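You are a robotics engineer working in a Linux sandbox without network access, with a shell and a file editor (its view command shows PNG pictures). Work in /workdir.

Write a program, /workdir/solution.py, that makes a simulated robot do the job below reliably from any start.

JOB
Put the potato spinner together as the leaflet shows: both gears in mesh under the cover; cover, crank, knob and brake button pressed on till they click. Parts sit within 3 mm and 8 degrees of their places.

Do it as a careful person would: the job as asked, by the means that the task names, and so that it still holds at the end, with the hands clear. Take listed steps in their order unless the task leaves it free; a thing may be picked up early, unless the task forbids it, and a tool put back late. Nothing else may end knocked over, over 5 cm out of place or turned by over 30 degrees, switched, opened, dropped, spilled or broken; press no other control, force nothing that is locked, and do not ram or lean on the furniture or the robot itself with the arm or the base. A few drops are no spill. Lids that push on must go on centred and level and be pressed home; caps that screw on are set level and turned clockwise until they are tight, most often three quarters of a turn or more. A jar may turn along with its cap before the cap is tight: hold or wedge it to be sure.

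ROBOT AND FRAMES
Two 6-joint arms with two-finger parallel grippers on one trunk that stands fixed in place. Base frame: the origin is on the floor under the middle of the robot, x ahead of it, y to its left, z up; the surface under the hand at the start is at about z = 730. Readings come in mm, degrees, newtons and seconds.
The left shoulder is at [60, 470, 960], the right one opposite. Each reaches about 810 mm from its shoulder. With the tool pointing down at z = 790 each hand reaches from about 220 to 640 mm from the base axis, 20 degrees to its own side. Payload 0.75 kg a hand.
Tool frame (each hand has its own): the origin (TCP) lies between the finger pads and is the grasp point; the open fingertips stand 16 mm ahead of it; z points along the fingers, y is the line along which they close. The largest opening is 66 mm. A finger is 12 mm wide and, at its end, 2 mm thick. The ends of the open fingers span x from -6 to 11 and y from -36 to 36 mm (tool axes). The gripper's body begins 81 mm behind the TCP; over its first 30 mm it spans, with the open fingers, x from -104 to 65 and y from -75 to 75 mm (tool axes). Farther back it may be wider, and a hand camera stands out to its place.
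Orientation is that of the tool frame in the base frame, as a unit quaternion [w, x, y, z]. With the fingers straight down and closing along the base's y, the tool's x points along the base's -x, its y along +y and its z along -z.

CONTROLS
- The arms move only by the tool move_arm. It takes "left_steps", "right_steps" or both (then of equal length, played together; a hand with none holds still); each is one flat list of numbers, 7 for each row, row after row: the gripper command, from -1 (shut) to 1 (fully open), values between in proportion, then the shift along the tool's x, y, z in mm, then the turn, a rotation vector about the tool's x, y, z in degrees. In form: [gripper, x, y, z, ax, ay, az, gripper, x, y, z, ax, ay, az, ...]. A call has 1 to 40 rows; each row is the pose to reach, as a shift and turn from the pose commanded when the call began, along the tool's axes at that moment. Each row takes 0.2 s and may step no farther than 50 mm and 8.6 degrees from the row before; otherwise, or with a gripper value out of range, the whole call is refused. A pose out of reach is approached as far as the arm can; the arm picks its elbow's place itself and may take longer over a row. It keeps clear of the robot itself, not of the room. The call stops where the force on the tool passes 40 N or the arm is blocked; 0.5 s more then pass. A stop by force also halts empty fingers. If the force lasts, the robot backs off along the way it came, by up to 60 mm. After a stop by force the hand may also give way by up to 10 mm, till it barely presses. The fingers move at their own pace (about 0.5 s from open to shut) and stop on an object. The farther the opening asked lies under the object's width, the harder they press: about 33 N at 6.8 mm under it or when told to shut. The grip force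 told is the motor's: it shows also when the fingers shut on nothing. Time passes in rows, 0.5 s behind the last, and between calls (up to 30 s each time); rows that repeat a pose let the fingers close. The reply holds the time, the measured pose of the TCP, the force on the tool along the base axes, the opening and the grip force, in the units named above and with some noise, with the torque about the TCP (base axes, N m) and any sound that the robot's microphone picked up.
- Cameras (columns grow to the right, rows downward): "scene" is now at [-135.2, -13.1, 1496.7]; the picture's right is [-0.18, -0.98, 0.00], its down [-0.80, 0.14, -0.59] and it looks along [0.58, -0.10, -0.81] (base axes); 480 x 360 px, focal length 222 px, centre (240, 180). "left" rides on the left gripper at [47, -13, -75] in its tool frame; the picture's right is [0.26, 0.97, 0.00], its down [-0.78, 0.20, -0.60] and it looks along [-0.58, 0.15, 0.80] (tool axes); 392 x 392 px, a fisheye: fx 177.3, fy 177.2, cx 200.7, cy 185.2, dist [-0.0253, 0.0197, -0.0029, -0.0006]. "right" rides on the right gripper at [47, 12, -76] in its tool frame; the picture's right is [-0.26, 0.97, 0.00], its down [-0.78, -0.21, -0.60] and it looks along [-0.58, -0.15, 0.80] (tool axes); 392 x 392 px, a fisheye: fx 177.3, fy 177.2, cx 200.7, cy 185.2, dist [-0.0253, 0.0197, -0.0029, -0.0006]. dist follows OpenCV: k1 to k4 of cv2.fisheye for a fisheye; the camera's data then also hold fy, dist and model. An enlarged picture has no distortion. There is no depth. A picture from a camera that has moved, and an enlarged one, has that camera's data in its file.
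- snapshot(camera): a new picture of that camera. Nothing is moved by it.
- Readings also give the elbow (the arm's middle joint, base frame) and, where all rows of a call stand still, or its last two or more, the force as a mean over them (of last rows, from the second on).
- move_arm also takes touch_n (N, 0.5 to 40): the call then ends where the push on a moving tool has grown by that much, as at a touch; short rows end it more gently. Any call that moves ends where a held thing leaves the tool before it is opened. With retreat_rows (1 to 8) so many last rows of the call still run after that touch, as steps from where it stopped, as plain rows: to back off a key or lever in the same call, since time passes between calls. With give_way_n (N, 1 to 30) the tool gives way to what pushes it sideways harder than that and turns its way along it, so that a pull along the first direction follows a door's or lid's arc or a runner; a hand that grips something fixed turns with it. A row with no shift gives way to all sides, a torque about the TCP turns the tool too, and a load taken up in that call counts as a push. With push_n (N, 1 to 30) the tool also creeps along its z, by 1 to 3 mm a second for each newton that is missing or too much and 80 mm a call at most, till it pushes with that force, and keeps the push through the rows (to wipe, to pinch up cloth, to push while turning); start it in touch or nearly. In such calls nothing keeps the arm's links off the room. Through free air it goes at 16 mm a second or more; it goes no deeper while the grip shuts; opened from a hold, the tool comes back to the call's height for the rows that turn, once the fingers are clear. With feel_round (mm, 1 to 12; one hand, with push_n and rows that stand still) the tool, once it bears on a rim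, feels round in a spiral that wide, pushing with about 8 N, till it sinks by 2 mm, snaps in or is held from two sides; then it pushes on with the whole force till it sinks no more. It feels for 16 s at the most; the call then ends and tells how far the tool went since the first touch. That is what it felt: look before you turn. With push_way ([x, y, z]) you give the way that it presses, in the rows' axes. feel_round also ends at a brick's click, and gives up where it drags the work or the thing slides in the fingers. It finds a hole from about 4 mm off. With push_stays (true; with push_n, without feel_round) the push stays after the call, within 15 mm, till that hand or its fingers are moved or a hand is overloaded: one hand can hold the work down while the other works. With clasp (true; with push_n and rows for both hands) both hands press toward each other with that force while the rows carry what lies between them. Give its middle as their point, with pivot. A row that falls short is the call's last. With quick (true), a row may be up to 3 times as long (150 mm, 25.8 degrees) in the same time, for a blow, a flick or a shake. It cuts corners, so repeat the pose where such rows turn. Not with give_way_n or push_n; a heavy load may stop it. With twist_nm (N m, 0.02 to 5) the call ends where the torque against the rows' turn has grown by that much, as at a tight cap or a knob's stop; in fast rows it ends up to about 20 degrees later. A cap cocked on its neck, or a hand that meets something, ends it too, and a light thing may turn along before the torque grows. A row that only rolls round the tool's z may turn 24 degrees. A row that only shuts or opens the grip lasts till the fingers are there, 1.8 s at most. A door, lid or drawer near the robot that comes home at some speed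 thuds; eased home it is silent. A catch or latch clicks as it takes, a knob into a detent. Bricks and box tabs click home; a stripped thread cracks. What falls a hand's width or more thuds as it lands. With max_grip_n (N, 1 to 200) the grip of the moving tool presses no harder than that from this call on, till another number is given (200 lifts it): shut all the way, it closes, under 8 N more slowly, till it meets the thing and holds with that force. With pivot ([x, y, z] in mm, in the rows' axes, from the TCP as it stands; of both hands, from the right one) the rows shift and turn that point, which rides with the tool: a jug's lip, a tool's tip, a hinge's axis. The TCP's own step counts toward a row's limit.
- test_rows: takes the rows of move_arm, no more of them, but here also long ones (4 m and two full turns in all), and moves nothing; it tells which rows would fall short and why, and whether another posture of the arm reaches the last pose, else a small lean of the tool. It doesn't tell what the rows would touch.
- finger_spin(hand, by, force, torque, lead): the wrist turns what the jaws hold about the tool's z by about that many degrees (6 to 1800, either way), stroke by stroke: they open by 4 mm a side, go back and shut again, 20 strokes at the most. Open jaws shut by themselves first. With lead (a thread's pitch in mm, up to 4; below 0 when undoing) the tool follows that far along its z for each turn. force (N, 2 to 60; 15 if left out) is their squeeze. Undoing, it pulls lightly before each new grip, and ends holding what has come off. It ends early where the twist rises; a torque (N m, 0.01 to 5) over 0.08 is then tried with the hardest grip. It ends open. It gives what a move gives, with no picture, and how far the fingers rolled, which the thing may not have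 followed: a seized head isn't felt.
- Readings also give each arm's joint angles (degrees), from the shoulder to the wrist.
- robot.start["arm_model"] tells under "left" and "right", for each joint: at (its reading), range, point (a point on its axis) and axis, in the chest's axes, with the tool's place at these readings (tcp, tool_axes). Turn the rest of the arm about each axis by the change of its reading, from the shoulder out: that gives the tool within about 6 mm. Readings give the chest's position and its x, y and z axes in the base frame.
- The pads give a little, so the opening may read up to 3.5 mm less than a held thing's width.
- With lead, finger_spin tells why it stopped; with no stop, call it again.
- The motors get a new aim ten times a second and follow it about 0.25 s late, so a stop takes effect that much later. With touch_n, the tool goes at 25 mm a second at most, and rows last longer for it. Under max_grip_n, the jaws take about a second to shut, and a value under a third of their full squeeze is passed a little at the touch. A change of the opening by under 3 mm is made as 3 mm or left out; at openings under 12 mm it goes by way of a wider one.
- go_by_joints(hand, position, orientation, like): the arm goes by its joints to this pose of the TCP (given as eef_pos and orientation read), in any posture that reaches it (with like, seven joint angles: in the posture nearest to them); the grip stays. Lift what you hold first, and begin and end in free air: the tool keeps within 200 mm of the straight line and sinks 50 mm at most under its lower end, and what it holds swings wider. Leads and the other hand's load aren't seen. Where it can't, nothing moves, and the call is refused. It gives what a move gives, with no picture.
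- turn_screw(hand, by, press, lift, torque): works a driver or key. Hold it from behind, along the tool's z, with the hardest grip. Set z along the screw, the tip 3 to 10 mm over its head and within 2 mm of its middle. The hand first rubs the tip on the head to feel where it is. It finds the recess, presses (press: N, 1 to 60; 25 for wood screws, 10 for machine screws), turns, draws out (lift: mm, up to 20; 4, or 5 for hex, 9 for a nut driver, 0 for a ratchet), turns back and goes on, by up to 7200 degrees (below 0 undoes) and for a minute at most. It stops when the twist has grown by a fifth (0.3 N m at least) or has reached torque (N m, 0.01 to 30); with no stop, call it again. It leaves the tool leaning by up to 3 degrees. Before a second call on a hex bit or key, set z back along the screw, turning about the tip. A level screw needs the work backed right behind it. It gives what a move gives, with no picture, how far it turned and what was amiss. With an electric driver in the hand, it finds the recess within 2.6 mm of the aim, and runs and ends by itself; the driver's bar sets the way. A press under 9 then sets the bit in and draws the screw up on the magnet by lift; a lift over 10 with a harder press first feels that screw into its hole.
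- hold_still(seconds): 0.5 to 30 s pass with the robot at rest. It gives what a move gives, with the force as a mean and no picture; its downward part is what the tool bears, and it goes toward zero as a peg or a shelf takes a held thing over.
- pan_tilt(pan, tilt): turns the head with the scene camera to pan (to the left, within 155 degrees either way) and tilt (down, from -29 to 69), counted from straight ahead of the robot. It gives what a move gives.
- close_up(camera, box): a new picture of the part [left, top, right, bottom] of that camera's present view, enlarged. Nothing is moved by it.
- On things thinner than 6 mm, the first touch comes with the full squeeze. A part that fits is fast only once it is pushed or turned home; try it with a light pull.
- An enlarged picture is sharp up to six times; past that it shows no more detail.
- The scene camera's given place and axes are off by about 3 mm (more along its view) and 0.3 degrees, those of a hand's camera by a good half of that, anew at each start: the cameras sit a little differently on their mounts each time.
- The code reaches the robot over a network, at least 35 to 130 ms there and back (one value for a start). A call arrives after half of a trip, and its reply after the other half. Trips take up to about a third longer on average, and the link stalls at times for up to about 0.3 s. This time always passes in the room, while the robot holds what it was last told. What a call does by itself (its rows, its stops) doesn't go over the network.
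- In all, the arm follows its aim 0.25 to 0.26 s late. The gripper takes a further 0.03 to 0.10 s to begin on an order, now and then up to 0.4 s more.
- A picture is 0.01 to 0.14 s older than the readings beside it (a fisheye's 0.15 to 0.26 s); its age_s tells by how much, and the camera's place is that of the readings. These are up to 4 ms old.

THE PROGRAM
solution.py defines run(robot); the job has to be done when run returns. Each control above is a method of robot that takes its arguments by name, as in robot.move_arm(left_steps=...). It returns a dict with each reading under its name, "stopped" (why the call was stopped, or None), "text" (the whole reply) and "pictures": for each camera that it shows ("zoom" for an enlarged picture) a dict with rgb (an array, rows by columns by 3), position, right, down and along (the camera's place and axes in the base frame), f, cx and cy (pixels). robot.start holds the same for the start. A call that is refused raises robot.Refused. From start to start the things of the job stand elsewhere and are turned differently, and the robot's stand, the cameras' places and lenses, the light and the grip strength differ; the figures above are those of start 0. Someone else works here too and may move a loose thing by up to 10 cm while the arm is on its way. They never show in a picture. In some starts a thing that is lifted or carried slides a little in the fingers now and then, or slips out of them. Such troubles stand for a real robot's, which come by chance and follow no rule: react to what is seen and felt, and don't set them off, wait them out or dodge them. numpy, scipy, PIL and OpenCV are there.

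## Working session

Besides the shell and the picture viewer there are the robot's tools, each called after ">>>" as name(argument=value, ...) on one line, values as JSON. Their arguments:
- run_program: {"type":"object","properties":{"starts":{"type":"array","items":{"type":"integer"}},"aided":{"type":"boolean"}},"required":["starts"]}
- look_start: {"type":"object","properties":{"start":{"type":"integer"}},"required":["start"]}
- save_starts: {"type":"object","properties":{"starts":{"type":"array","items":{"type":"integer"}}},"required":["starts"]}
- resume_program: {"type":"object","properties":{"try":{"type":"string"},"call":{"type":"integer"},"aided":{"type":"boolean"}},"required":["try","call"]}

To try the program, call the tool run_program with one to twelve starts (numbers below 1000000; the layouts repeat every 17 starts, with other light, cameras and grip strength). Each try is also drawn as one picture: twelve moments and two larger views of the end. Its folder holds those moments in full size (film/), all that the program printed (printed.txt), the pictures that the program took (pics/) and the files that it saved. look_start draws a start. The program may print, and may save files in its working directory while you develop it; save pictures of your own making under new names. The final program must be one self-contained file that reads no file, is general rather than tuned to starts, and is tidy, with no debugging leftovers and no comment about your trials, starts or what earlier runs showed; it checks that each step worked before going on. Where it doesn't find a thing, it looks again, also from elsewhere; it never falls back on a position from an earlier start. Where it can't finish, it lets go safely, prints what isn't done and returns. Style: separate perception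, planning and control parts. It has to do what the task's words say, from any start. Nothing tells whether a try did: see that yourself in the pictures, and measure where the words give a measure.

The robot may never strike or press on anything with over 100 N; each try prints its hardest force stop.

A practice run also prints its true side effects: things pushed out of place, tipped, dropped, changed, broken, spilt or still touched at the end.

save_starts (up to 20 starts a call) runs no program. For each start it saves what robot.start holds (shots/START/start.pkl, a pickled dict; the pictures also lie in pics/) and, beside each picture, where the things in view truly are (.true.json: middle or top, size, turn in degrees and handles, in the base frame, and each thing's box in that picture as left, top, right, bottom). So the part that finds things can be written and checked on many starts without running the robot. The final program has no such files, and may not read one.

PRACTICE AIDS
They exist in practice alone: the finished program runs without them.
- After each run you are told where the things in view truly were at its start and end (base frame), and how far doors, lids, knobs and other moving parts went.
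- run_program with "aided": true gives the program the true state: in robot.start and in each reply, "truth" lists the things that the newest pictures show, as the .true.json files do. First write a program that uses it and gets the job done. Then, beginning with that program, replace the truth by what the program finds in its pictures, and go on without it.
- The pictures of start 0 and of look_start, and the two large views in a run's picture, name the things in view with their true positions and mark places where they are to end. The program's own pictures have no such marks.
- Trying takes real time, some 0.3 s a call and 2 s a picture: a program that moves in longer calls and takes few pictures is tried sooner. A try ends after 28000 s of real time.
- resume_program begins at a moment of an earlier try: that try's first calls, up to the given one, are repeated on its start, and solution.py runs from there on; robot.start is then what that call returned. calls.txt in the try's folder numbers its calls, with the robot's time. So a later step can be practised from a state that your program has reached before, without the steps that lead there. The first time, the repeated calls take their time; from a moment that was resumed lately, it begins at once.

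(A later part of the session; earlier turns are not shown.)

```bash
cd /workdir; cat src/k_job.py
```

```text
from j_hand import *
# ============================================================================
# Control: the job
# ============================================================================

ATTEMPTS = 8
TOUR = [(0, 10), (70, 0), (-70, 0), (0, 30), (0, 0), (40, 30), (-40, 20)]  # roll and tilt of a hand as it calibrates
LOOKOUTS = [(270, 300), (270, 90), (270, -90), (270, -300), (500, -300), (500, -100), (500, 100), (500, 300)]


class Stuck(Exception):
    """The job cannot go on."""


class Job:
    """The spinner is built at `site`. The `fixed` parts are left where they are to make room for it, and `shifts` lists
    those that were moved. `whim` grows with each setback, so that a step is not tried twice in the same way."""

    def __init__(self, robot):
        self.bench, self.sounds, self.scene = Bench(), [], Camera(robot, "scene")
        self.hands = {side: Hand(robot, side, self.bench, self.sounds) for side in ("left", "right")}
        self.linkages = {side: hand.arm.linkage for side, hand in self.hands.items()}
        tools = np.array([hand.arm.tool[:3, 3] for hand in self.hands.values()])
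        self.bench.table = Table(tools, np.zeros((0, 2)), self.scene.lens.eye)
        self.site, self.fixed, self.shifts = None, [BASKET, LID], []
        self.clicked, self.straight, self.whim = [], False, 0.0

    def run(self):
        self.persist(self.calibrate)
        self.persist(self.make_room)
        for step in LEAFLET:
            self.persist(self.fit, step)
            if step.spot:
                self.persist(self.click)
            dev.checkpoint(self, step)  # dev
        self.persist(self.straighten)

    def persist(self, action, *arguments):
        """Looks round and does something; after a setback, frees the hands and begins it again in another way."""
        for attempt in range(ATTEMPTS):
            self.whim = 0.8 * min(attempt, 5)
            try:
                self.free_hands()
                self.look_round()
                return action(*arguments)
            except Setback as setback:
                print("Setback: %s." % setback)
                dev.setback(self, setback)  # dev
                reason = str(setback)
        raise Stuck(reason)

    def hand(self, side):
        """One hand, with the other one out of its way."""
        for other, hand in self.hands.items():
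            if other != side:
                hand.park()
        return self.hands[side]

    def free_hands(self):
        """Puts back what a hand still holds, and parks both arms."""
        for hand in self.hands.values():
            if hand.load and hand.arm.gap < 1.2:
                hand.load = None
            if hand.arm.tool[2, 3] < TABLE + 190:
                hand.arm.rise(25)
            if hand.load:
                hand.set_down(hand.source, looking=False)
            hand.arm.tip = shift(*FINGERTIP)
            hand.park()

    # Looking ----------------------------------------------------------------

    def look_round(self):
        """Checks that the parts stand where they were, and finds those that do not."""
        bench = self.bench
        view = self.scene.close_up(np.array([[x, y, TABLE] for x in (220, 720) for y in (-480, 480)]), 10)
        dev.overview(self, view)  # dev
        first = not bench.places
        for part in SEARCH_ORDER:
            if part is bench.top or part not in bench.built:
                self.look_for(self.scene, view, part)
        if first and bench.places:
            kit = np.concatenate([apply(frame, part.skin) for part, frame in bench.things()])
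            bench.table = Table(kit, bare_table(view, kit), view.eye)
        dev.surveyed(self)  # dev

    def look_for(self, camera, view, part):
        bench, known = self.bench, self.bench.places.get(part)
        thing, others = bench.whole(part), bench.others(*bench.group(part))
        if known is not None and bench.perched(part):
            return
        points = prospects(view, thing, others)
        if known is not None:
            middle = apply(known, thing.shape.middle)
            hidden = view.hidden(apply(known, thing.skin), others).mean() > 0.3
            if hidden or any(length((point - middle)[:2]) < 16 for point in points):
                return
            points.append(np.r_[middle[:2], TABLE])
        frame = find(camera, thing, points, others)
        if frame is not None:
            frame = thing.resting(frame)
            bench.note(part, part.twin(frame, known) if known is not None and frame[2, 2] > 0.5 else frame, 5.0)
        elif part not in bench.built:
            bench.forget(part)

    def seek(self, part, *first):
        """Makes sure that a part's place is known, if need be by looking over the table with the hands' cameras."""
        for x, y in (*first, *LOOKOUTS):
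            if part in self.bench.places:
                return
            hand = self.hand("left" if y > 0 else "right")
            tool = vantage(hand.arm.linkage, self.bench.relief(), (x, y, TABLE), 190, roll=30 * self.whim)
            if tool is not None:
                hand.travel(tool)
                self.look_for(hand.camera, hand.camera.snapshot(), part)
        if part not in self.bench.places:
            raise Setback("the %s is nowhere to be seen" % part.name)

    def seek_on_spinner(self, hand, step):
        """Looks for a part that may have dropped onto the lid, from where the hand is."""
        bench, part, lid = self.bench, step.part, self.bench.places[LID]
        points = prospects(hand.camera.snapshot(), part, bench.others(), lid[2, 3])
        points = [point for point in points if length(point - lid[:3, 3]) < LID.radius]
        seat = apply(bench.seat(step), part.shape.middle * [1, 1, 0])
        frame = find(hand.camera, part, [seat, *points], bench.others())
        if frame is not None:
            bench.places[part] = frame

    def calibrate(self):
        """Each hand looks at the parts near it from several sides, to learn how far its readings are off."""
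        bench = self.bench
        for side, linkage in self.linkages.items():
            hand = self.hand(side)
            near = sorted(bench.places, key=lambda part: length(bench.places[part][:3, 3] - linkage.shoulder))
            plain = [part for part in near if part in (LID, COVER, LARGE_GEAR)][:1]
            parts = plain * 3 + [part for part in near if part not in [*plain, BOWL]][:3] + [BOWL]
            for part, (roll, tilt) in list(zip(parts, TOUR))[len(hand.camera.sightings):]:
                if part in bench.places:
                    middle = apply(bench.places[part], part.shape.middle)
                    tool = vantage(linkage, bench.relief(), middle, 70 + 0.6 * part.radius, roll, tilt)
                    if tool is not None:
                        hand.travel(tool)
                        hand.sight(part, 14, 6)

    # Moving parts -----------------------------------------------------------

    def fetch(self, part, goal, coming=(), to_seat=False):
        """Brings a part into a hand that can set it at a goal or, if other things are `coming`, aside for now."""
        bench = self.bench
        for _ in range(8):
            self.seek(part)
            later = Relief([*bench.things(part), *coming], bench.table) if coming else None
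            move = next_move(self.linkages, part, bench.places[part], goal(), bench.relief(part), self.whim, later)
            dev.planned(part, move)  # dev
            if move is None:
                raise Setback("there is no way to get hold of the %s" % part.name)
            hand = self.hand(move.side)
            if move.final and to_seat:
                hand.travel(raised(move.goal @ move.hold, 50))
                hand.sight_base(part)
            if hand.pick(part, move):
                if move.final:
                    return hand, move.goal
                hand.set_down(move.goal)
        raise Setback("the %s does not come to hand" % part.name)

    def make_room(self):
        """Chooses where to build, clears that site and sets the bowl there."""
        bench = self.bench
        for part in PARTS:
            self.seek(part)
        if self.site is None:
            point = best_site(self.linkages, bench.relief(), bench.places, self.fixed)
            self.site = shift(*point) @ turn(z=easiest_heading(self.linkages, bench.places, point))
        dev.note('SITE', self.site[:2, 3], heading(self.site[:3, 0]))  # dev
        plan = seats(self.site)
        for part in PARTS[3:]:
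            spinner = [(other, plan[other]) for other in PARTS[:PARTS.index(part)]]
            if part not in self.fixed and in_the_way(self.linkages, bench.table, part, bench.places[part], spinner):
                self.shifts.append(part)
                if self.shifts.count(part) > 3:
                    self.fixed.append(part)
                    self.site = None
                    raise Setback("the %s cannot be moved aside" % part.name)
                hand, goal = self.fetch(part, lambda: plan[part], spinner)
                hand.set_down(goal)
        if length((bench.places[BOWL] - self.site)[:2, 3]) > 15:
            self.free_hands()
            self.look_round()
            hand, goal = self.fetch(BOWL, lambda: self.site)
            hand.set_down(goal)
        bench.note(BOWL, pose([*bench.places[BOWL][:2, 3], TABLE], self.site[:3, :3]))

    # Putting together -------------------------------------------------------

    def fit(self, step):
        """Sets a part on its seat, and checks that it sits there. A part that is lost may be on its seat or near it."""
        bench, heard = self.bench, len(self.sounds)
        if step.part not in bench.places and LID in bench.built:
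            seat = bench.seat(step)[:3, 3]
            hand = self.hand(min(self.hands, key=lambda side: length(seat - self.linkages[side].shoulder)))
            if self.review(hand, step, roll=wrap(110 * self.whim, 240)):
                return
            self.seek_on_spinner(hand, step)
        elif self.whim > 1 and step.part.colour and step.part in bench.places and not bench.perched(step.part):
            self.seek(step.part, apply(bench.forget(step.part), step.part.shape.middle)[:2])
        hand, like = self.fetch(step.part, lambda: bench.seat(step), to_seat=True)
        self.insert(hand, step, like)
        hand.let_go()
        if not self.review(hand, step, roll=hand.arm.joints[5]):
            raise Setback("the %s is not on its seat" % step.part.name)
        if "snap" in self.sounds[heard:]:
            self.clicked.append(step.part)

    def insert(self, hand, step, like):
        """Lowers the load onto its seat. Where it does not go on, it is lifted and aimed anew."""
        bench, arm, part = self.bench, hand.arm, step.part
        hand.travel(hand.goal(bench.seat(step, like), step.entry + (100 if part is BASKET else 45)))
        hand.sight_load()
        tool = hand.goal(bench.seat(step, like))
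        if np.isinf(trouble(arm.linkage, bench.relief(), tool[None], min(WIDEST, arm.gap + 14), 30)[0]):
            raise Setback("the %s sits askew in the fingers" % part.name)
        for _ in range(3):
            if not arm.lower(hand.goal(bench.seat(step, like), step.entry + 11)):
                hand.check_load()
                raise Setback("something is in the way of the %s" % part.name)
            if LID in bench.built:
                hand.sight(LID)
            hand.sight_load()
            seat = bench.seat(step, like)
            arm.work_in(hand.goal(seat), step.entry, 1.5 if part.period else 0.0)
            hand.sight_load()
            miss = difference(hand.carried, seat)
            dev.note('   INSERTED', part.name, miss.round(1))  # dev
            if miss[2] < SEATED:
                return
            arm.ease()
            arm.rise(step.entry + 15 - miss[2])
        raise Setback("the %s does not go on" % part.name)

    def review(self, hand, step, roll):
        """Tells whether a part is seen on its seat; if so, it counts as built."""
        bench, part = self.bench, step.part
        bench.places[part] = bench.seat(step)
        middle = apply(bench.places[part], part.shape.middle)
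        tool = vantage(hand.arm.linkage, bench.relief(), middle, 65 + 0.5 * part.radius, roll)
        hand.travel(raised(hand.arm.tool, 30) if tool is None else tool)
        bench.built.append(part)
        top, level = bench.top, seats(shift(z=TABLE))[bench.top]
        whole = hand.locate(bench.whole(top), bench.places[top], bench.others(*bench.built), 6, 6)
        if whole.score > LOCKED:
            bench.refine(top, whole.frame)
        if part is KNOB:
            hand.sight_turn(CRANK)
        seat = bench.places[part]
        fit = whole if part is top else hand.locate(part, seat, bench.others(part), 4, 6)
        found = part.twin(fit.frame, seat)
        miss = difference(found, settled(seat, level) if part is top else seat)
        dev.reviewed(self, step, miss)  # dev
        bench.note(top, settled(bench.places[top], level))
        if fit.score > LOCKED + 0.05 and length(miss[:2]) < 3.5 and abs(miss[2]) < SEATED and length(miss[3:5]) < 5:
            bench.places[part] = bench.places[part] @ turn(z=miss[5])
            return True
        bench.built.remove(part)
        bench.forget(part)
        if part is top and fit.score > LOCKED:
            bench.places[part] = found
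        return False

    def click(self):
        """Presses home what has not clicked yet, and again what is heard to come undone."""
        steps = [step for step in LEAFLET if step.spot and step.part in self.bench.built]
        for step in steps:
            for most in (26, 33, 36):
                if step.part not in self.clicked and self.press(step, most):
                    self.clicked.append(step.part)
        while "pop" in self.sounds:
            self.sounds.remove("pop")
            for step in steps:
                if self.press(step, 26):
                    break

    def press(self, step, most):
        """Presses on a part with the tips of the shut fingers, with at most this force. Tells whether it clicked."""
        bench = self.bench
        point, relief = apply(bench.places[step.part], step.spot), bench.relief()
        pokes = {side: poke(linkage, relief, point) for side, linkage in self.linkages.items()}
        side = min(pokes, key=lambda side: pokes[side][2])
        (tool, corner, cost), hand = pokes[side], self.hand(side)
        dev.note('POKE', step.part.name, side, cost)  # dev
        if np.isinf(cost):
            raise Setback("no hand gets at the %s" % step.part.name)
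        arm, heard = hand.arm, len(self.sounds)
        hand.travel(raised(tool, 45))
        hand.sight_base(step.part)
        tool = shift(*(apply(bench.places[step.part], step.spot) - point)) @ tool
        arm.grip(0)
        arm.tip = corner
        arm.lower(raised(tool, 9))
        arm.touch_down(tool, 1.5, steer=False)
        way, total = -UP - step.slant * bench.places[step.base][:3, 0], 0.0
        while "snap" not in self.sounds[heard:]:
            if length(arm.force) >= most or arm.miss(tool)[2] >= 6 or total >= 1.8 * most:
                break
            total += 2.5
            if not arm.lean(2.5 * way):
                total = 0.0
                break
            dev.descending(arm, arm.miss(tool))  # dev
        arm.lean(-(total + 3) * way)
        arm.rise(30)
        arm.tip = shift(*FINGERTIP)
        bench.note(LID, settled(bench.places[LID], bench.anchors[LID][0]))
        return "snap" in self.sounds[heard:]

    def straighten(self):
        """Turns the crank till it points straight outward, by shutting the fingers on the knob where that is to go."""
        bench, last = self.bench, np.inf

        def aim():
            angle = twist(bench.places[LID], bench.places[CRANK])
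            hub = levelled(bench.places[CRANK])
            return angle, hub @ turn(z=-np.clip(angle, -15, 15)) @ inverse(bench.places[CRANK]) @ bench.places[KNOB]

        while True:
            costs = {side: trouble(linkage, bench.relief(KNOB), aim()[1] @ STRADDLE.holds, WIDEST, HOVER)
                     for side, linkage in self.linkages.items()}
            side = min(costs, key=lambda side: costs[side].min())
            hand, hold = self.hand(side), STRADDLE.holds[costs[side].argmin()]
            hand.travel(raised(aim()[1] @ hold, 40))
            hand.sight_base(KNOB)
            angle, knob = aim()
            dev.note('STRAIGHTEN', side, round(angle, 1), dev.truths([LID, CRANK]))  # dev
            self.straight = abs(angle) < 2 or last - 0.5 < abs(angle) < 4
            if self.straight:
                return
            if abs(angle) > last - 0.5 or np.isinf(costs[side].min()):
                raise Setback("the crank does not turn outward")
            if hand.arm.lower(knob @ hold):
                hand.arm.grip(STRADDLE.width - 2)
                hand.arm.grip(STRADDLE.opening)
                change = knob @ inverse(bench.places[KNOB])
                bench.places.update({part: change @ bench.places[part] for part in (CRANK, KNOB)})
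            hand.arm.rise(30)
            last = abs(angle)

    def finish(self):
        """Leaves the hands empty and clear, and prints what is not done."""
        for _ in range(3):
            try:
                self.free_hands()
                break
            except Setback as setback:
                print("Setback: %s." % setback)
        undone = ["the %s is not on" % step.part.name for step in LEAFLET if step.part not in self.bench.built]
        undone += ["the %s was not heard to click" % step.part.name for step in LEAFLET
                   if step.spot and step.part in self.bench.built and step.part not in self.clicked]
        if not undone and not self.straight:
            undone.append("the crank was not seen to point straight outward")
        print("Not done: %s." % "; ".join(undone) if undone else "The spinner is together.")


def run(robot):
    job = Job(robot)
    try:
        job.run()
    except Stuck as reason:
        print("Giving up: %s." % reason)
    finally:
        job.finish()
```

```bash
cd /workdir; cat src/g_sight.py src/g_survey.py
```

```text
from c_fit import *
from d_parts import *
from scipy.optimize import least_squares
import hooks as dev  # dev
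# ============================================================================
# Perception: cameras, and finding the parts in their pictures
# ============================================================================


def best_of(fits):
    return max(fits, key=lambda fit: fit.score)


def slid(view, shape, frame, pixels, level):
    """The pose moved by so many pixels, on its level or else at its distance."""
    middle = apply(frame, shape.middle)
    target = view.project(middle) + pixels
    moved = view.on_level(target, middle[2]) if level else view.eye + view.rays(target) * length(middle - view.eye)
    return shift(*(moved - middle)) @ frame


def search(view, shape, guesses, radius, prior, others=(), level=True, tries=4):
    """The best fit of a shape within `radius` mm of some guessed poses."""
    scale = view.scale_at(apply(guesses[0], shape.middle))
    factor = min(1.0, (26 + shape.radius / 3) / (shape.radius * scale))
    coarse = view.shrunk(factor)
    ranked = sorted(((*slide(coarse, shape, guess, radius * scale * factor + 1, others), guess) for guess in guesses),
                    key=lambda entry: -entry[0])
    fits = []
    for _, pixels, guess in ranked[:tries]:
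        guess = slid(coarse, shape, guess, pixels, level)
        rough = Fit(coarse, shape, guess, prior, others, reach=4).frame
        fits.append(Fit(view, shape, rough, prior, others, reach=max(4.0, 1.5 / factor), expected=guess))
    return best_of(fits)


def polished(fit, shape, guess, prior, others):
    """A weak fit may have caught on a shadow or on the wrong edge, so it is begun again from poses near it."""
    if fit.score > 0.62:
        return fit
    reach = np.clip(2 * fit.view.scale_at(guess[:3, 3]), 10, 16)
    starts = [guess, *(shift(*offset) @ fit.frame for offset in circle(3, 6))]
    return best_of([fit, *(Fit(fit.view, shape, start, prior, others, reach) for start in starts)])


def search_in_grip(view, shape, tool, frame, prior, others):
    """The best fit of a shape that may have slid and turned between the fingers."""
    scale = view.scale_at(apply(frame, shape.middle))
    factor = min(1.0, (26 + shape.radius / 3) / (shape.radius * scale))
    coarse, tip = view.shrunk(factor), tool @ shift(*FINGERTIP)
    slides = np.linspace(-14, 14, 2 * int(6 * scale * factor) + 5)
    guesses = np.array([tip @ shift(x, 0, z) @ turn(y=angle) @ inverse(tip) @ frame
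                        for angle in range(-24, 25, 4) for x in slides for z in slides])
    merits, fits = rate(coarse, shape, frame, guesses, others), []
    for _ in range(4):
        guess = guesses[merits.argmax()]
        apart = np.abs(guesses - guess)[:, :3]
        merits[np.linalg.norm(apart[..., 3], axis=1) + 30 * apart[..., :3].max(axis=(1, 2)) < 5] = -1
        rough = Fit(coarse, shape, guess, prior, others, reach=4).frame
        fits.append(Fit(view, shape, rough, prior, others, reach=max(4.0, 1.5 / factor)))
    return best_of(fits)


def keyed(view, part, frame, others):
    """Of the poses in which the part's teeth or spokes lie as they do in `frame`, the one that its key bears out."""
    if part.key is None:
        return frame
    frames = [frame @ turn(z=wrap(angle, part.period)) for angle in range(0, part.period, part.pitch)]
    scores = []
    for other in frames:
        contour = Contour(view, part.key, other, [*others, (part.shape, other)], spacing=1.5)
        if len(contour.points) < 12:
            return frame
        contour.find_edges(3)
        scores.append(contour.match(other, max(0.7, 0.2 * view.scale_at(frame[:3, 3])))[1].mean())
    dev.note('      key', np.round(scores, 2))  # dev
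    scores[0] += 0.03
    return frames[int(np.argmax(scores))]


class Camera:
    doubt = 0.6

    def __init__(self, robot, name):
        self.robot, self.name = robot, name
        self.lens = View(robot.start["pictures"][name])

    def view(self, picture):
        view = View(picture)
        view.blockers = [PLATFORM_BLOCK]
        return view

    def aimed(self):
        return self.lens

    def snapshot(self):
        self.lens = self.view(self.robot.snapshot(camera=self.name)["pictures"][self.name])
        return self.lens

    def close_up(self, points, margin):
        """A picture of these points and of `margin` mm round them, as much enlarged as they allow."""
        lens = self.aimed()
        local = apply(inverse(lens.frame), points)
        depth = np.maximum(local[:, 2:], 1.0)
        low, high = ((local[:, :2] - margin) / depth).min(axis=0), ((local[:, :2] + margin) / depth).max(axis=0)
        share = max(np.max((high - low) * lens.focal / lens.size), 1 / 6)
        box = lens.box_for((low + high) / 2 + np.outer([-0.5, 0.5], lens.size / lens.focal * share))
        if share > 0.8 or np.any(box[1] - box[0] < 12):
            return self.snapshot()
        return self.view(self.robot.close_up(camera=self.name, box=box.ravel().tolist())["pictures"]["zoom"])


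class HandCamera(Camera):
    """Also learns, from things that it sees standing on the table, how far its arm's joints and its mount are off."""

    SPREAD = np.array([1.5, 1.0, 1.0, 2.5, 2.0, 2.0, 1.5, 1.5, 1.5, 0.2, 0.2, 0.2])
    UNEXPLAINED = np.diag(np.square([0.8, 0.8, 0.8, 0.25, 0.25, 0.25]))

    def __init__(self, robot, arm):
        super().__init__(robot, arm.side)
        self.arm, self.given = arm, inverse(arm.reading) @ self.lens.frame
        self.errors, self.anchors, self.sightings = np.zeros(12), [], []

    def mounted(self, errors):
        return nudged(self.given, errors[6:])

    @property
    def frame(self):
        return self.arm.tool @ self.mounted(self.errors)

    @property
    def doubt(self):
        """About how many degrees the camera may still be off."""
        return 0.6 + 3.0 / (1 + len(self.sightings)) ** 2

    def view(self, picture):
        view = View(picture, self.frame @ inverse(self.arm.reading @ self.given) @ camera_frame(picture))
        view.blockers = [(finger_shape(self.arm.gap, 2.0), self.arm.tool)]
        return view

    def aimed(self):
        self.lens.frame = self.frame
        return self.lens

    def learn(self, fit, anchor, spread):
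        """Takes in the fit of a thing that stands within `spread` mm of the pose `anchor`.
        Returns the correction that this makes to what the camera sees from here."""
        known = [index for index, (other, _) in enumerate(self.anchors) if other is anchor]
        if not known:
            self.anchors.append((anchor, spread))
        before = self.frame
        weight = np.linalg.cholesky(np.linalg.inv(np.linalg.inv(fit.information) + self.UNEXPLAINED)).T
        index = known[0] if known else len(self.anchors) - 1
        self.sightings.append((index, self.arm.joints, inverse(before) @ fit.frame, weight))
        start = np.r_[self.errors, np.zeros(3 * len(self.anchors))]
        self.errors = least_squares(self._misfit, start, x_scale=1.0, max_nfev=12).x[:12]
        self.arm.offsets = self.errors[:6]
        return self.frame @ inverse(before)

    def _misfit(self, unknowns):
        errors, moves = unknowns[:12], unknowns[12:].reshape(-1, 3)
        index, joints, seen, weights = map(np.array, zip(*self.sightings))
        found = self.arm.linkage.tool(joints + errors[:6]) @ self.mounted(errors) @ seen
        anchors, spreads = map(np.array, zip(*self.anchors))
        expected = Rotation.from_rotvec(np.radians(moves[index, 2:] * UP)).as_matrix() @ anchors[index, :3, :3]
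        turned = np.degrees(Rotation.from_matrix(found[:, :3, :3] @ np.swapaxes(expected, 1, 2)).as_rotvec())
        shifted = found[:, :3, 3] - anchors[index, :3, 3] - moves[index] * [1, 1, 0]
        miss = np.einsum("nij,nj->ni", weights, np.c_[shifted, turned])
        miss /= (1 + np.sum(miss ** 2, axis=1, keepdims=True) / 60) ** 0.25
        return np.r_[miss.ravel(), errors / self.SPREAD, (moves[:, :2] / spreads[:, None]).ravel(), moves[:, 2] / 90]
from g_sight import *
# ============================================================================
# Perception: finding parts whose places are not known
# ============================================================================

CELL = 3.0
GROUND = np.dstack(np.mgrid[195:740:CELL, -540:540:CELL])
SEARCH_ORDER = [LID, BASKET, BOWL, COVER, LARGE_GEAR, SMALL_GEAR, KNOB, BUTTON, CRANK]
HUES = {"red": (0, 12, 0.25), "orange": (25, 11, 0.5), "yellow": (52, 18, 0.18), "teal": (170, 16, 0.38)}


def colour_masks(view, colour):
    """Which pixels have a part's colour, and which ones show bare table: it is light, and never warm in colour."""
    rgb = cv2.GaussianBlur(view.rgb, (0, 0), 0.7)
    hue, saturation, value = np.moveaxis(cv2.cvtColor(rgb.astype(np.float32) / 255, cv2.COLOR_RGB2HSV), -1, 0)
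    span = 2 * int(0.05 * view.focal[0]) + 1
    light = cv2.GaussianBlur(cv2.morphologyEx(value, cv2.MORPH_CLOSE, np.ones((span, span))), (0, 0), 2)
    marked = dark = value < 0.75 * light
    if colour != "black":
        centre, spread, least = HUES[colour]
        marked = (np.abs(wrap(hue - centre)) < spread) & (saturation > least) & (value > 0.08)
    bare = (rgb[..., 1:].mean(axis=2) >= rgb[..., 0]) & (value > 0.5 * np.median(light)) & ~dark & ~marked
    return np.dstack([marked, bare]).astype(np.float32)


def disc_sum(image, radius):
    size = 2 * int(round(radius / CELL)) + 1
    return cv2.filter2D(image, -1, cv2.getStructuringElement(cv2.MORPH_ELLIPSE, (size, size)).astype(np.float32))


def colour_merits(view, part, others, level):
    """For each cell of the ground, how much of the part's colour it has, less the clutter on the table round it."""
    points = np.dstack([GROUND, np.full(GROUND.shape[:2], level + 12)])
    pixels = view.project(points)
    seen = view.shows(pixels) & ~view.hidden(points.reshape(-1, 3), others).reshape(GROUND.shape[:2])
    marked, bare = np.moveaxis(view.sample(colour_masks(view, part.colour), pixels), -1, 0)
    layers = np.dstack([marked * seen, (1 - bare) * seen * (level <= TABLE), np.ones_like(marked)])
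    inner = disc_sum(layers, 0.55 * part.radius)
    ring = disc_sum(layers, part.radius + 22) - disc_sum(layers, part.radius + 10)
    return inner[..., 0] / inner[..., 2] * (1 - 2 * ring[..., 1] / ring[..., 2])


def bare_table(view, kit):
    """The points of the ground that have the colour of the table among the points of the kit."""
    points = np.dstack([GROUND, np.full(GROUND.shape[:2], TABLE)])
    pixels = view.project(points)
    rgb = view.sample(cv2.GaussianBlur(view.rgb, (0, 0), 0.8), pixels).astype(float) + 1
    tint, light = (rgb[..., 2] - rgb[..., 0]) / (rgb[..., 2] + rgb[..., 0]), rgb.mean(axis=2)
    among = np.all((GROUND > kit[:, :2].min(axis=0)) & (GROUND < kit[:, :2].max(axis=0)), axis=2)
    like = (np.abs(tint - np.median(tint[among])) < 0.045) & (light > 0.65 * np.median(light[among]))
    return GROUND[like & view.shows(pixels) & (GROUND[..., 0] < kit[:, 0].max())]


def outline_merits(view, part, level):
    """For each cell of the ground, how well the part's contour would lie on edges if it stood there."""
    merits = np.zeros(GROUND.shape[:2])
    for strip in np.array_split(np.arange(GROUND.shape[1]), 6):
        guesses = np.tile(shift(z=level) @ part.rests[0], (len(GROUND), len(strip), 1, 1))
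        guesses[..., :2, 3] += GROUND[:, strip]
        typical = guesses[len(GROUND) // 2, len(strip) // 2]
        merits[:, strip] = 2 * rate(view, part.shape, typical, guesses.reshape(-1, 4, 4)).reshape(len(GROUND), -1)
    return merits


def prospects(view, part, others, level=TABLE):
    """The few points on a level at which the view is most likely to show the part."""
    merits = colour_merits(view, part, others, level) if part.colour else outline_merits(view, part, level)
    if not part.colour:
        for shape, frame in others:
            merits[np.linalg.norm(GROUND - apply(frame, shape.middle)[:2], axis=2) < shape.radius] = 0
    points = []
    while len(points) < 4 and merits.max() > 0.15:
        point = GROUND[np.unravel_index(merits.argmax(), merits.shape)]
        merits[np.linalg.norm(GROUND - point, axis=2) < part.radius + 10] = 0
        points.append(np.r_[point, level])
    return points


def colour_share(fit, part, points, others, layer=0):
    """The share of the visible ones of these points that have the part's colour, or that of bare table (layer 1)."""
    pixels = fit.view.project(points[~fit.view.hidden(points, others)])
    if not len(pixels):
        return 0.0
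    return fit.view.sample(colour_masks(fit.view, part.colour), pixels[None])[0, :, layer].mean()


def recognise(view, part, rest, point, others, doubt):
    """The best fit of the part when it rests like this near a point; it scores less where it is hidden or of the
    wrong colour. Off the table, the part may be perched on something and lean."""
    perched = point[2] > TABLE
    guesses = [shift(*point) @ turn(z=angle) @ stand for stand in part.stands(rest) for angle in (0, 7.5)]
    if perched:
        leans = [np.r_[0, 0, height, lean, 0] for height in (2, 16) for lean in (np.zeros(2), *circle(14, 5))]
        guesses = [nudged(guess, lean) for guess in guesses[::1 if part.pitch else 2] for lean in leans]
        doubt += 6
    prior = leeway(8, 2 + doubt, doubt, 0.1 if part.looks_round(rest) else 8)
    fit = search(view, part.shape, guesses, 12 + part.radius / 4, prior, others, tries=12 if perched else 6)
    fit.frame = keyed(view, part, fit.frame, others)
    fit.score *= min(1.0, 0.4 + 0.75 * fit.share)
    if part.colour:
        fit.score *= min(1.0, 0.4 + colour_share(fit, part, apply(fit.frame, part.skin), others))
    if part.colour and not perched:
        ring = apply(fit.frame, part.shape.middle) + np.c_[circle(part.radius + 12), np.zeros(32)]
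        fit.score *= min(1.0, 0.4 + colour_share(fit, part, ring, others, layer=1))
    return fit


def find(camera, part, points, others):
    """The pose of the part if close-ups show it at one of these points, or None.
    The clear bowl has fainter edges than the rest, and a part that seems to have toppled needs better proof."""
    frame, score = None, 0.5 if part.name == BOWL.name else 0.63
    for point in points:
        view = camera.close_up(apply(shift(*point) @ part.stands(part.rests[0])[0], part.shape.points), 35)
        fits = [recognise(view, part, rest, point, others, camera.doubt) for rest in part.rests]
        [dev.recognised(camera, part, view, fit, others) for fit in fits]  # dev
        for toppled in fits[1:]:
            toppled.score -= 0.03
        fit = max(fits, key=lambda fit: fit.evidence)
        if fit.score > score:
            frame, score = fit.frame, fit.score
        if score > 0.72:
            break
    return frame
```

```bash
cd /workdir; cat src/d_parts.py src/a_geometry.py; ls runs/045_start154 runs/045_start154/* | head -60
```

```text
from b_shapes import *
# ============================================================================
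# The kit: its parts, how they can be held and where each one belongs
# ============================================================================

TABLE = 730.0
PLATFORM_EDGE, PLATFORM_TOP = 182.0, 835.0  # the robot's own stand
PLATFORM_BLOCK = Shape(prism(oblong(300, 600), TABLE, PLATFORM_TOP)), shift(PLATFORM_EDGE - 300)
WIDEST = 66.0
DOWN = turn(y=180)
FINGERTIP = np.array([1.5, 0.0, 16.0])
TILTS, WIDE_TILTS, UPENDING = range(-40, 41, 10), range(-100, 101, 10), (-140, -130, 130, 140)


def finger_shape(gap, margin=0.0):
    """Both fingers in the tool's frame."""
    def ring(half_width, thickness, x, setback, z, side):
        return oblong(half_width + margin, thickness / 2 + margin) + [x, side * (gap / 2 + setback + thickness / 2)], z
    middle, tip = FINGERTIP[0], FINGERTIP[2] + margin
    return Shape(*[loft(ring(24, 22, 0, 4, -75, side), ring(28, 22, 0, 4, -48, side),
                        ring(6, 1.5, middle, 0, tip, side), ring(-margin, -2 * margin, middle, 0, tip, side))
                   for side in (1, -1)])


class Grip:
    """The fingers close across `width` mm round the z axis of `frame`, with their lowest corner at its origin.
    A makeshift grip serves only to move the part about on the table."""

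    def __init__(self, frame, width, azimuths, tilts=TILTS, cost=0.0, makeshift=False):
        self.width, self.opening = width, min(WIDEST, width + 14)
        self.cost, self.makeshift = cost + makeshift, makeshift
        self.holds = np.array([frame @ self._hold(azimuth, tilt) for azimuth in azimuths for tilt in tilts])

    @staticmethod
    def _hold(azimuth, tilt):
        rise = 5 * abs(np.cos(np.radians(tilt))) + 6 * abs(np.sin(np.radians(tilt)))
        return shift(z=rise) @ turn(z=azimuth) @ turn(y=-tilt) @ DOWN @ shift(*(5 * UP - FINGERTIP))


class Part:
    """`period` is the turn after which it fits again (0: any turn). `rests` are its poses on the table, the usual one
    first. Teeth and spokes look the same after each `pitch` degrees, so that only the `key`, a square, tells how it
    is turned. A grip may `squeeze` it to that share of its width."""

    def __init__(self, name, shape, period, grips, colour=None, rests=(np.eye(4),), hull=None, key=None, pitch=None,
                 squeeze=None):
        self.name, self.shape, self.period, self.grips, self.colour = name, shape, period, grips, colour
        self.rests, self.hull, self.key, self.pitch = rests, hull or shape, key, pitch
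        self.held = [shape, Shape(*[rings * [1, squeeze, 1] for rings in shape.lofts])] if squeeze else [shape]
        self.skin = self.hull.skin(max(4.0, self.hull.radius / 10))
        self.twins = np.array([turn(z=angle) for angle in np.arange(0, 360, period or 15)])
        self.ways = [(grip, hold) for grip in grips for hold in grip.holds]
        self.radius = np.linalg.norm(apply(self.stands(rests[0])[0], self.hull.points)[:, :2], axis=1).max()

    def looks_round(self, frame):
        return not self.period and abs(frame[2, 2]) > 0.5

    def stands(self, rest):
        """The poses, each turned another way, in which the part rests like this with its middle over the origin."""
        centred = shift(*-apply(rest, self.hull.middle)[:2]) @ rest
        period = (self.period or 1) if abs(rest[2, 2]) > 0.5 else 360
        return [turn(z=angle) @ centred for angle in range(0, period, 15)]

    def resting(self, frame):
        """The nearest pose in which the part rests on the table."""
        rests = [shift(z=TABLE) @ rest @ twin for rest in self.rests for twin in self.twins]
        return settled(frame, min(rests, key=lambda rest: length(rest[2, :3] - frame[2, :3])))

    def twin(self, frame, like):
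        """Of the poses in which the part fits as it does in `frame`, the one turned most like another."""
        relative = frame[:3, :3].T @ like[:3, :3]
        angle = np.degrees(np.arctan2(relative[1, 0] - relative[0, 1], relative[0, 0] + relative[1, 1]))
        return frame @ turn(z=angle - wrap(angle, self.period) if self.period else angle)


def square_post(half_width, bottom, top, chamfer):
    side = oblong(1, 1)
    return loft((side * half_width, bottom), (side * half_width, top - 2), (side * (half_width - chamfer), top),
                (side * 0, top))


def pin(radius, bottom, top, at):
    return lathe((radius, bottom), (radius, top - 1.2), (radius - 1.3, top), (0, top), at=at, sides=24)


GEAR_SPAN, CRANK_SPAN, SOCKET, HANDLE = 45.8, 46.0, (-12.05, -62.1), (-56.1, 0)
BOWL_RIM = (92.0, 94.0)

SPINDLE = Shape(lathe((11.5, 2.3), (11.5, 77.6), (6.1, 77.6), (6.1, 89.5), (0, 89.5)),
                square_post(4.1, 89.5, 104, 1.25))
BASKET_WALL = lathe((68.4, 0), (70.4, 0), (80, 70), (76.5, 70), (68.4, 0), sides=48)
BASKET_FLOOR = [*(lathe((r + 2.5, 2.3), (r - 2.5, 2.3)) for r in 23.2 + 9.9 * np.arange(5)),
                *(apply(turn(z=angle), loft((oblong(66, 2.1), 2.3), (oblong(0, 0), 2.3)))
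                  for angle in range(0, 180, 30))]
BOWL_FLOOR = [lathe((76.2, 2.5), (64.4, 2.5), sides=64),
              lathe((15.2, 5), (15.2, 11), (4, 11), (4, 18), (1.3, 21.2), (0, 21.2))]
COVER_OUTLINE = pear_outline(38.5, 23.6, GEAR_SPAN)
CRANK_SECTION = rounded(5.4, 7.8, 1.2)
GEAR_POST = [lathe((9.9, 9.8), (9.9, 21), (0, 21)), square_post(6, 21, 34, 1.4)]
LARGE_TEETH = gear_outline(24, [(27.1, 1.9), (30, 1.65), (32, 0.63)], 7.5)
SMALL_TEETH, TOOTH_GAPS = gear_outline(12, [(12.05, 1.81), (15, 1.59), (17, 0.6)]), (15, 45, 75)

BOWL = Part(
    "bowl", Shape(*BOWL_FLOOR, lathe(BOWL_RIM, (90, 94), sides=64)), period=0,
    grips=[Grip(shift(0, 88.6, 72) @ turn(x=-6), 3, (0, 180))],
    hull=Shape(*BOWL_FLOOR, lathe((80, 0), (82, 0), BOWL_RIM, (90, 94), (80, 0), sides=48)))
BASKET = Part(
    "basket", Shape(BASKET_WALL, *SPINDLE.lofts, *BASKET_FLOOR), period=90,
    grips=[Grip(shift(z=56), 23, range(0, 90, 15))],
    hull=Shape(BASKET_WALL, *SPINDLE.lofts, lathe((0, 0), (69, 0), (69, 2.3), (0, 2.3))),
    key=Shape(SPINDLE.lofts[1]), pitch=30)
LID = Part(
    "lid", Shape(lathe((6.5, -2.1), (95, -2.1), (95, 0), (11.8, 0), (11.8, 3), (6.5, 3), (6.5, -2.1), sides=64),
                 lathe((86, -13), (88, -13), (88, -2.1), sides=64),
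                 lathe((11.9, 0), (11.9, 3.3), (0, 3.3), at=(GEAR_SPAN, 0)), pin(3.95, 3.3, 22.2, (GEAR_SPAN, 0)),
                 lathe((12.8, 0), (12.8, 9.6), (9.6, 9.6), (9.6, 0.1), (0, 0.1), at=SOCKET),
                 prism(oblong(5.4, 24.6), 0, 24.5, at=HANDLE)), period=360,
    grips=[Grip(shift(*HANDLE, 4), 11, (90, 270)), Grip(shift(*HANDLE, 5), 49, (0, 180), cost=2.5),
           Grip(shift(*SOCKET, 1), 25.5, range(0, 360, 30), cost=5)],
    rests=[shift(z=13)])
SMALL_GEAR = Part(
    "small gear", Shape(prism(SMALL_TEETH, 0, 9.7),
                        loft((circle(9.93), 9.7), (circle(9.93), 16), (square(4.29), 16), (square(4.29), 9.7))),
    period=90,
    grips=[Grip(shift(z=1), 33, TOOTH_GAPS), Grip(shift(z=0.5), 33, TOOTH_GAPS, (-50, 50), makeshift=True),
           Grip(shift(z=-2), 33, TOOTH_GAPS, (-90, 90, -180, *UPENDING), makeshift=True)],
    colour="yellow", key=Shape(loft((oblong(4.29, 4.29), 16), (oblong(4.29, 4.29), 2))), pitch=30,
    rests=[np.eye(4), shift(z=16) @ DOWN, *(shift(z=16.55) @ turn(y=-90) @ turn(z=gap) for gap in TOOTH_GAPS)])
LARGE_GEAR = Part(
    "large gear", Shape(prism(LARGE_TEETH, 0, 9.8), *GEAR_POST), period=90,
    grips=[Grip(shift(z=11.5), 20, range(0, 90, 15))],
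    colour="orange", key=Shape(GEAR_POST[1]), pitch=15)
COVER = Part(
    "cover", Shape(loft((COVER_OUTLINE, 0), (COVER_OUTLINE, 24),
                        (unit(COVER_OUTLINE) * 10.8, 24), (unit(COVER_OUTLINE) * 10.8, 22))), period=360,
    grips=[Grip(shift(-43, 0, 5), 53.5, (0, 180)), Grip(shift(24.6, 0, 17), 28, (90, 270), makeshift=True)],
    colour="teal", squeeze=0.955)
CRANK = Part(
    "crank", Shape(lathe((0, 0), (13, 0), (13, 15), (12.05, 16), (0, 16)),
                   apply(shift(z=6.2) @ turn(y=90),
                         loft((CRANK_SECTION, 8), (CRANK_SECTION, 40), (CRANK_SECTION * 0.85, CRANK_SPAN))),
                   lathe((0, 0), (8.9, 0), (8.9, 12), (0, 12), at=(CRANK_SPAN, 0)), pin(4, 12, 28.1, (CRANK_SPAN, 0))),
    period=360,
    grips=[Grip(shift(z=3), 26, (-15, 0, 15, 165, 180, 195)),
           Grip(shift(CRANK_SPAN, 0, 16), 8, range(0, 360, 30), makeshift=True),
           Grip(shift(CRANK_SPAN, 0, 15), 8, (90, 270), (-60, -50, 50, 60), makeshift=True),
           *(Grip(shift(z=8) @ turn(x=roll) @ shift(z=-8), 16, (0, 180), makeshift=True) for roll in (90, -90))],
    colour="black", rests=[np.eye(4), *(shift(z=13) @ turn(y=5) @ turn(x=roll) for roll in (90, -90))])
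KNOB = Part(
    "knob", Shape(lathe((4.5, 12), (4.5, 1.05), (5.6, 0), (10.96, 0), (10.96, 17.3), (13.5, 23.8), (13.5, 30),
                        (10, 34), (0, 34))), period=0,
    grips=[Grip(shift(z=19.5), 27, (0,), WIDE_TILTS), Grip(shift(z=15.5), 27, (0,), UPENDING, makeshift=True),
           Grip(shift(z=17) @ turn(y=84) @ shift(z=-6), 34, (90, 270), makeshift=True)],
    colour="teal", rests=[shift(z=12.7) @ turn(y=-84) @ shift(z=-17), np.eye(4), shift(z=34) @ DOWN])
BUTTON = Part(
    "brake button", Shape(lathe((0, 0), (9, 0), (9, 11), (12, 11), (12, 22), (9, 24), (0, 24))), period=0,
    grips=[Grip(shift(z=11), 24, (0,), WIDE_TILTS), Grip(shift(z=6), 24, (0,), UPENDING, makeshift=True)],
    colour="red", rests=[np.eye(4), shift(z=12) @ turn(y=-90), shift(z=24) @ DOWN])
STRADDLE = Grip(shift(z=22), 27, (-20, 0, 20, 160, 180, 200))  # round the knob, across the crank
PARTS = [BOWL, BASKET, LID, SMALL_GEAR, LARGE_GEAR, COVER, CRANK, KNOB, BUTTON]


class Step:
    """A part goes onto its base at `seat`, and engages `entry` mm above that. It clicks when it is pressed at `spot`;
    `slant` leans that press along the base's -x, so that a long lever pries nothing off."""

    def __init__(self, part, base, seat, entry, spot=None, slant=0.0):
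        self.part, self.base, self.seat, self.entry, self.spot, self.slant = part, base, seat, entry, spot, slant


LEAFLET = [Step(BASKET, BOWL, shift(z=11), 10),
           Step(LID, BASKET, shift(z=88), 21),
           Step(SMALL_GEAR, BASKET, shift(z=91), 13),
           Step(LARGE_GEAR, LID, shift(GEAR_SPAN, 0, 3.2), 18.8),
           Step(COVER, LID, shift(GEAR_SPAN, 0, 0), 15.5, spot=(-25, 0, 24)),
           Step(CRANK, LARGE_GEAR, shift(z=22), 12, spot=(0, 0, 16)),
           Step(KNOB, CRANK, shift(CRANK_SPAN, 0, 12), 16, spot=(2.5, 0, 34), slant=0.4),
           Step(BUTTON, LID, shift(*SOCKET, 0), 9.6, spot=(0, 0, 24))]
import cv2
import numpy as np
from scipy.spatial.transform import Rotation

# ============================================================================
# Geometry. Poses are 4 x 4 matrices; lengths are in mm and angles in degrees.
# ============================================================================

UP = np.array([0.0, 0.0, 1.0])


def rotation(vector):
    return cv2.Rodrigues(np.radians(np.asarray(vector, float)))[0]


def rotation_vector(matrix):
    return np.degrees(Rotation.from_matrix(matrix[:3, :3]).as_rotvec())


def pose(position=(0, 0, 0), axes=None):
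    result = np.eye(4)
    result[:3, 3] = position
    if axes is not None:
        result[:3, :3] = axes
    return result


def turn(x=0.0, y=0.0, z=0.0):
    return pose(axes=rotation([x, y, z]))


def shift(x=0.0, y=0.0, z=0.0):
    return pose([x, y, z])


def inverse(frame):
    return pose(-frame[:3, :3].T @ frame[:3, 3], frame[:3, :3].T)


def apply(frame, points):
    return np.asarray(points, float) @ frame[:3, :3].T + frame[:3, 3]


def unit(vectors):
    vectors = np.asarray(vectors, float)
    return vectors / (np.linalg.norm(vectors, axis=-1, keepdims=True) + 1e-12)


def length(vector):
    return float(np.linalg.norm(vector))


def wrap(angle, period=360.0):
    return (angle + period / 2) % period - period / 2


def angle_between(a, b):
    return float(np.degrees(np.arccos(np.clip(unit(a) @ unit(b), -1, 1))))


def nudged(frame, step):
    """The frame shifted and turned about its own origin, along its parent's axes."""
    return pose(frame[:3, 3] + step[:3], rotation(step[3:]) @ frame[:3, :3])


def difference(goal, frame):
    """The step by which `nudged` takes the frame to the goal."""
    return np.r_[goal[:3, 3] - frame[:3, 3], rotation_vector(goal[:3, :3] @ frame[:3, :3].T)]


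def tipped(source, goal):
    """The least rotation that takes one direction to another."""
    return rotation(unit(np.cross(source, goal)) * angle_between(source, goal))


def twist(frame, other):
    """The turn about the vertical that takes one pose nearest to another."""
    relative = other[:3, :3] @ frame[:3, :3].T
    return float(np.degrees(np.arctan2(relative[1, 0] - relative[0, 1], relative[0, 0] + relative[1, 1])))


def levelled(frame):
    return pose(frame[:3, 3], tipped(frame[:3, 2], UP) @ frame[:3, :3])


def settled(frame, like):
    """The pose at the height and tilt of another one."""
    return pose([*frame[:2, 3], like[2, 3]], rotation(twist(like, frame) * UP) @ like[:3, :3])
heading = lambda vector: float(np.degrees(np.arctan2(vector[1], vector[0])))  # dev
runs/045_start154/calls.txt
runs/045_start154/ck243.pkl
runs/045_start154/ck320.pkl
runs/045_start154/film.png
runs/045_start154/out.txt
runs/045_start154/printed.txt
runs/045_start154/solution.py
runs/045_start154/trace.pkl
runs/045_start154/v001.jpg
runs/045_start154/v002.jpg
runs/045_start154/v003.jpg
runs/045_start154/v004.jpg
runs/045_start154/v005.jpg
runs/045_start154/v006.jpg
runs/045_start154/v007.jpg
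runs/045_start154/v008.jpg
runs/045_start154/v009.jpg
runs/045_start154/v010.jpg
runs/045_start154/v011.jpg
runs/045_start154/v012.jpg
runs/045_start154/v013.jpg
runs/045_start154/v014.jpg
runs/045_start154/v015.jpg
runs/045_start154/v016.jpg
runs/045_start154/v017.jpg
runs/045_start154/v018.jpg
runs/045_start154/v019.jpg
runs/045_start154/v020.jpg
runs/045_start154/v021.jpg
runs/045_start154/v022.jpg
runs/045_start154/v023.jpg
runs/045_start154/v024.jpg
runs/045_start154/v025.jpg
runs/045_start154/v026.jpg
runs/045_start154/v027.jpg
runs/045_start154/v028.jpg
runs/045_start154/v029.jpg
runs/045_start154/v030.jpg
runs/045_start154/v031.jpg
runs/045_start154/v032.jpg
runs/045_start154/v033.jpg
runs/045_start154/v034.jpg
runs/045_start154/v035.jpg
runs/045_start154/v036.jpg
runs/045_start154/v037.jpg
runs/045_start154/v038.jpg
runs/045_start154/v039.jpg
runs/045_start154/v040.jpg
runs/045_start154/v041.jpg
runs/045_start154/v042.jpg
runs/045_start154/v043.jpg
runs/045_start154/v044.jpg
runs/045_start154/v045.jpg
runs/045_start154/v046.jpg
runs/045_start154/v047.jpg
runs/045_start154/v048.jpg
runs/045_start154/v049.jpg
runs/045_start154/v050.jpg
runs/045_start154/v051.jpg
runs/045_start154/v052.jpg
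```

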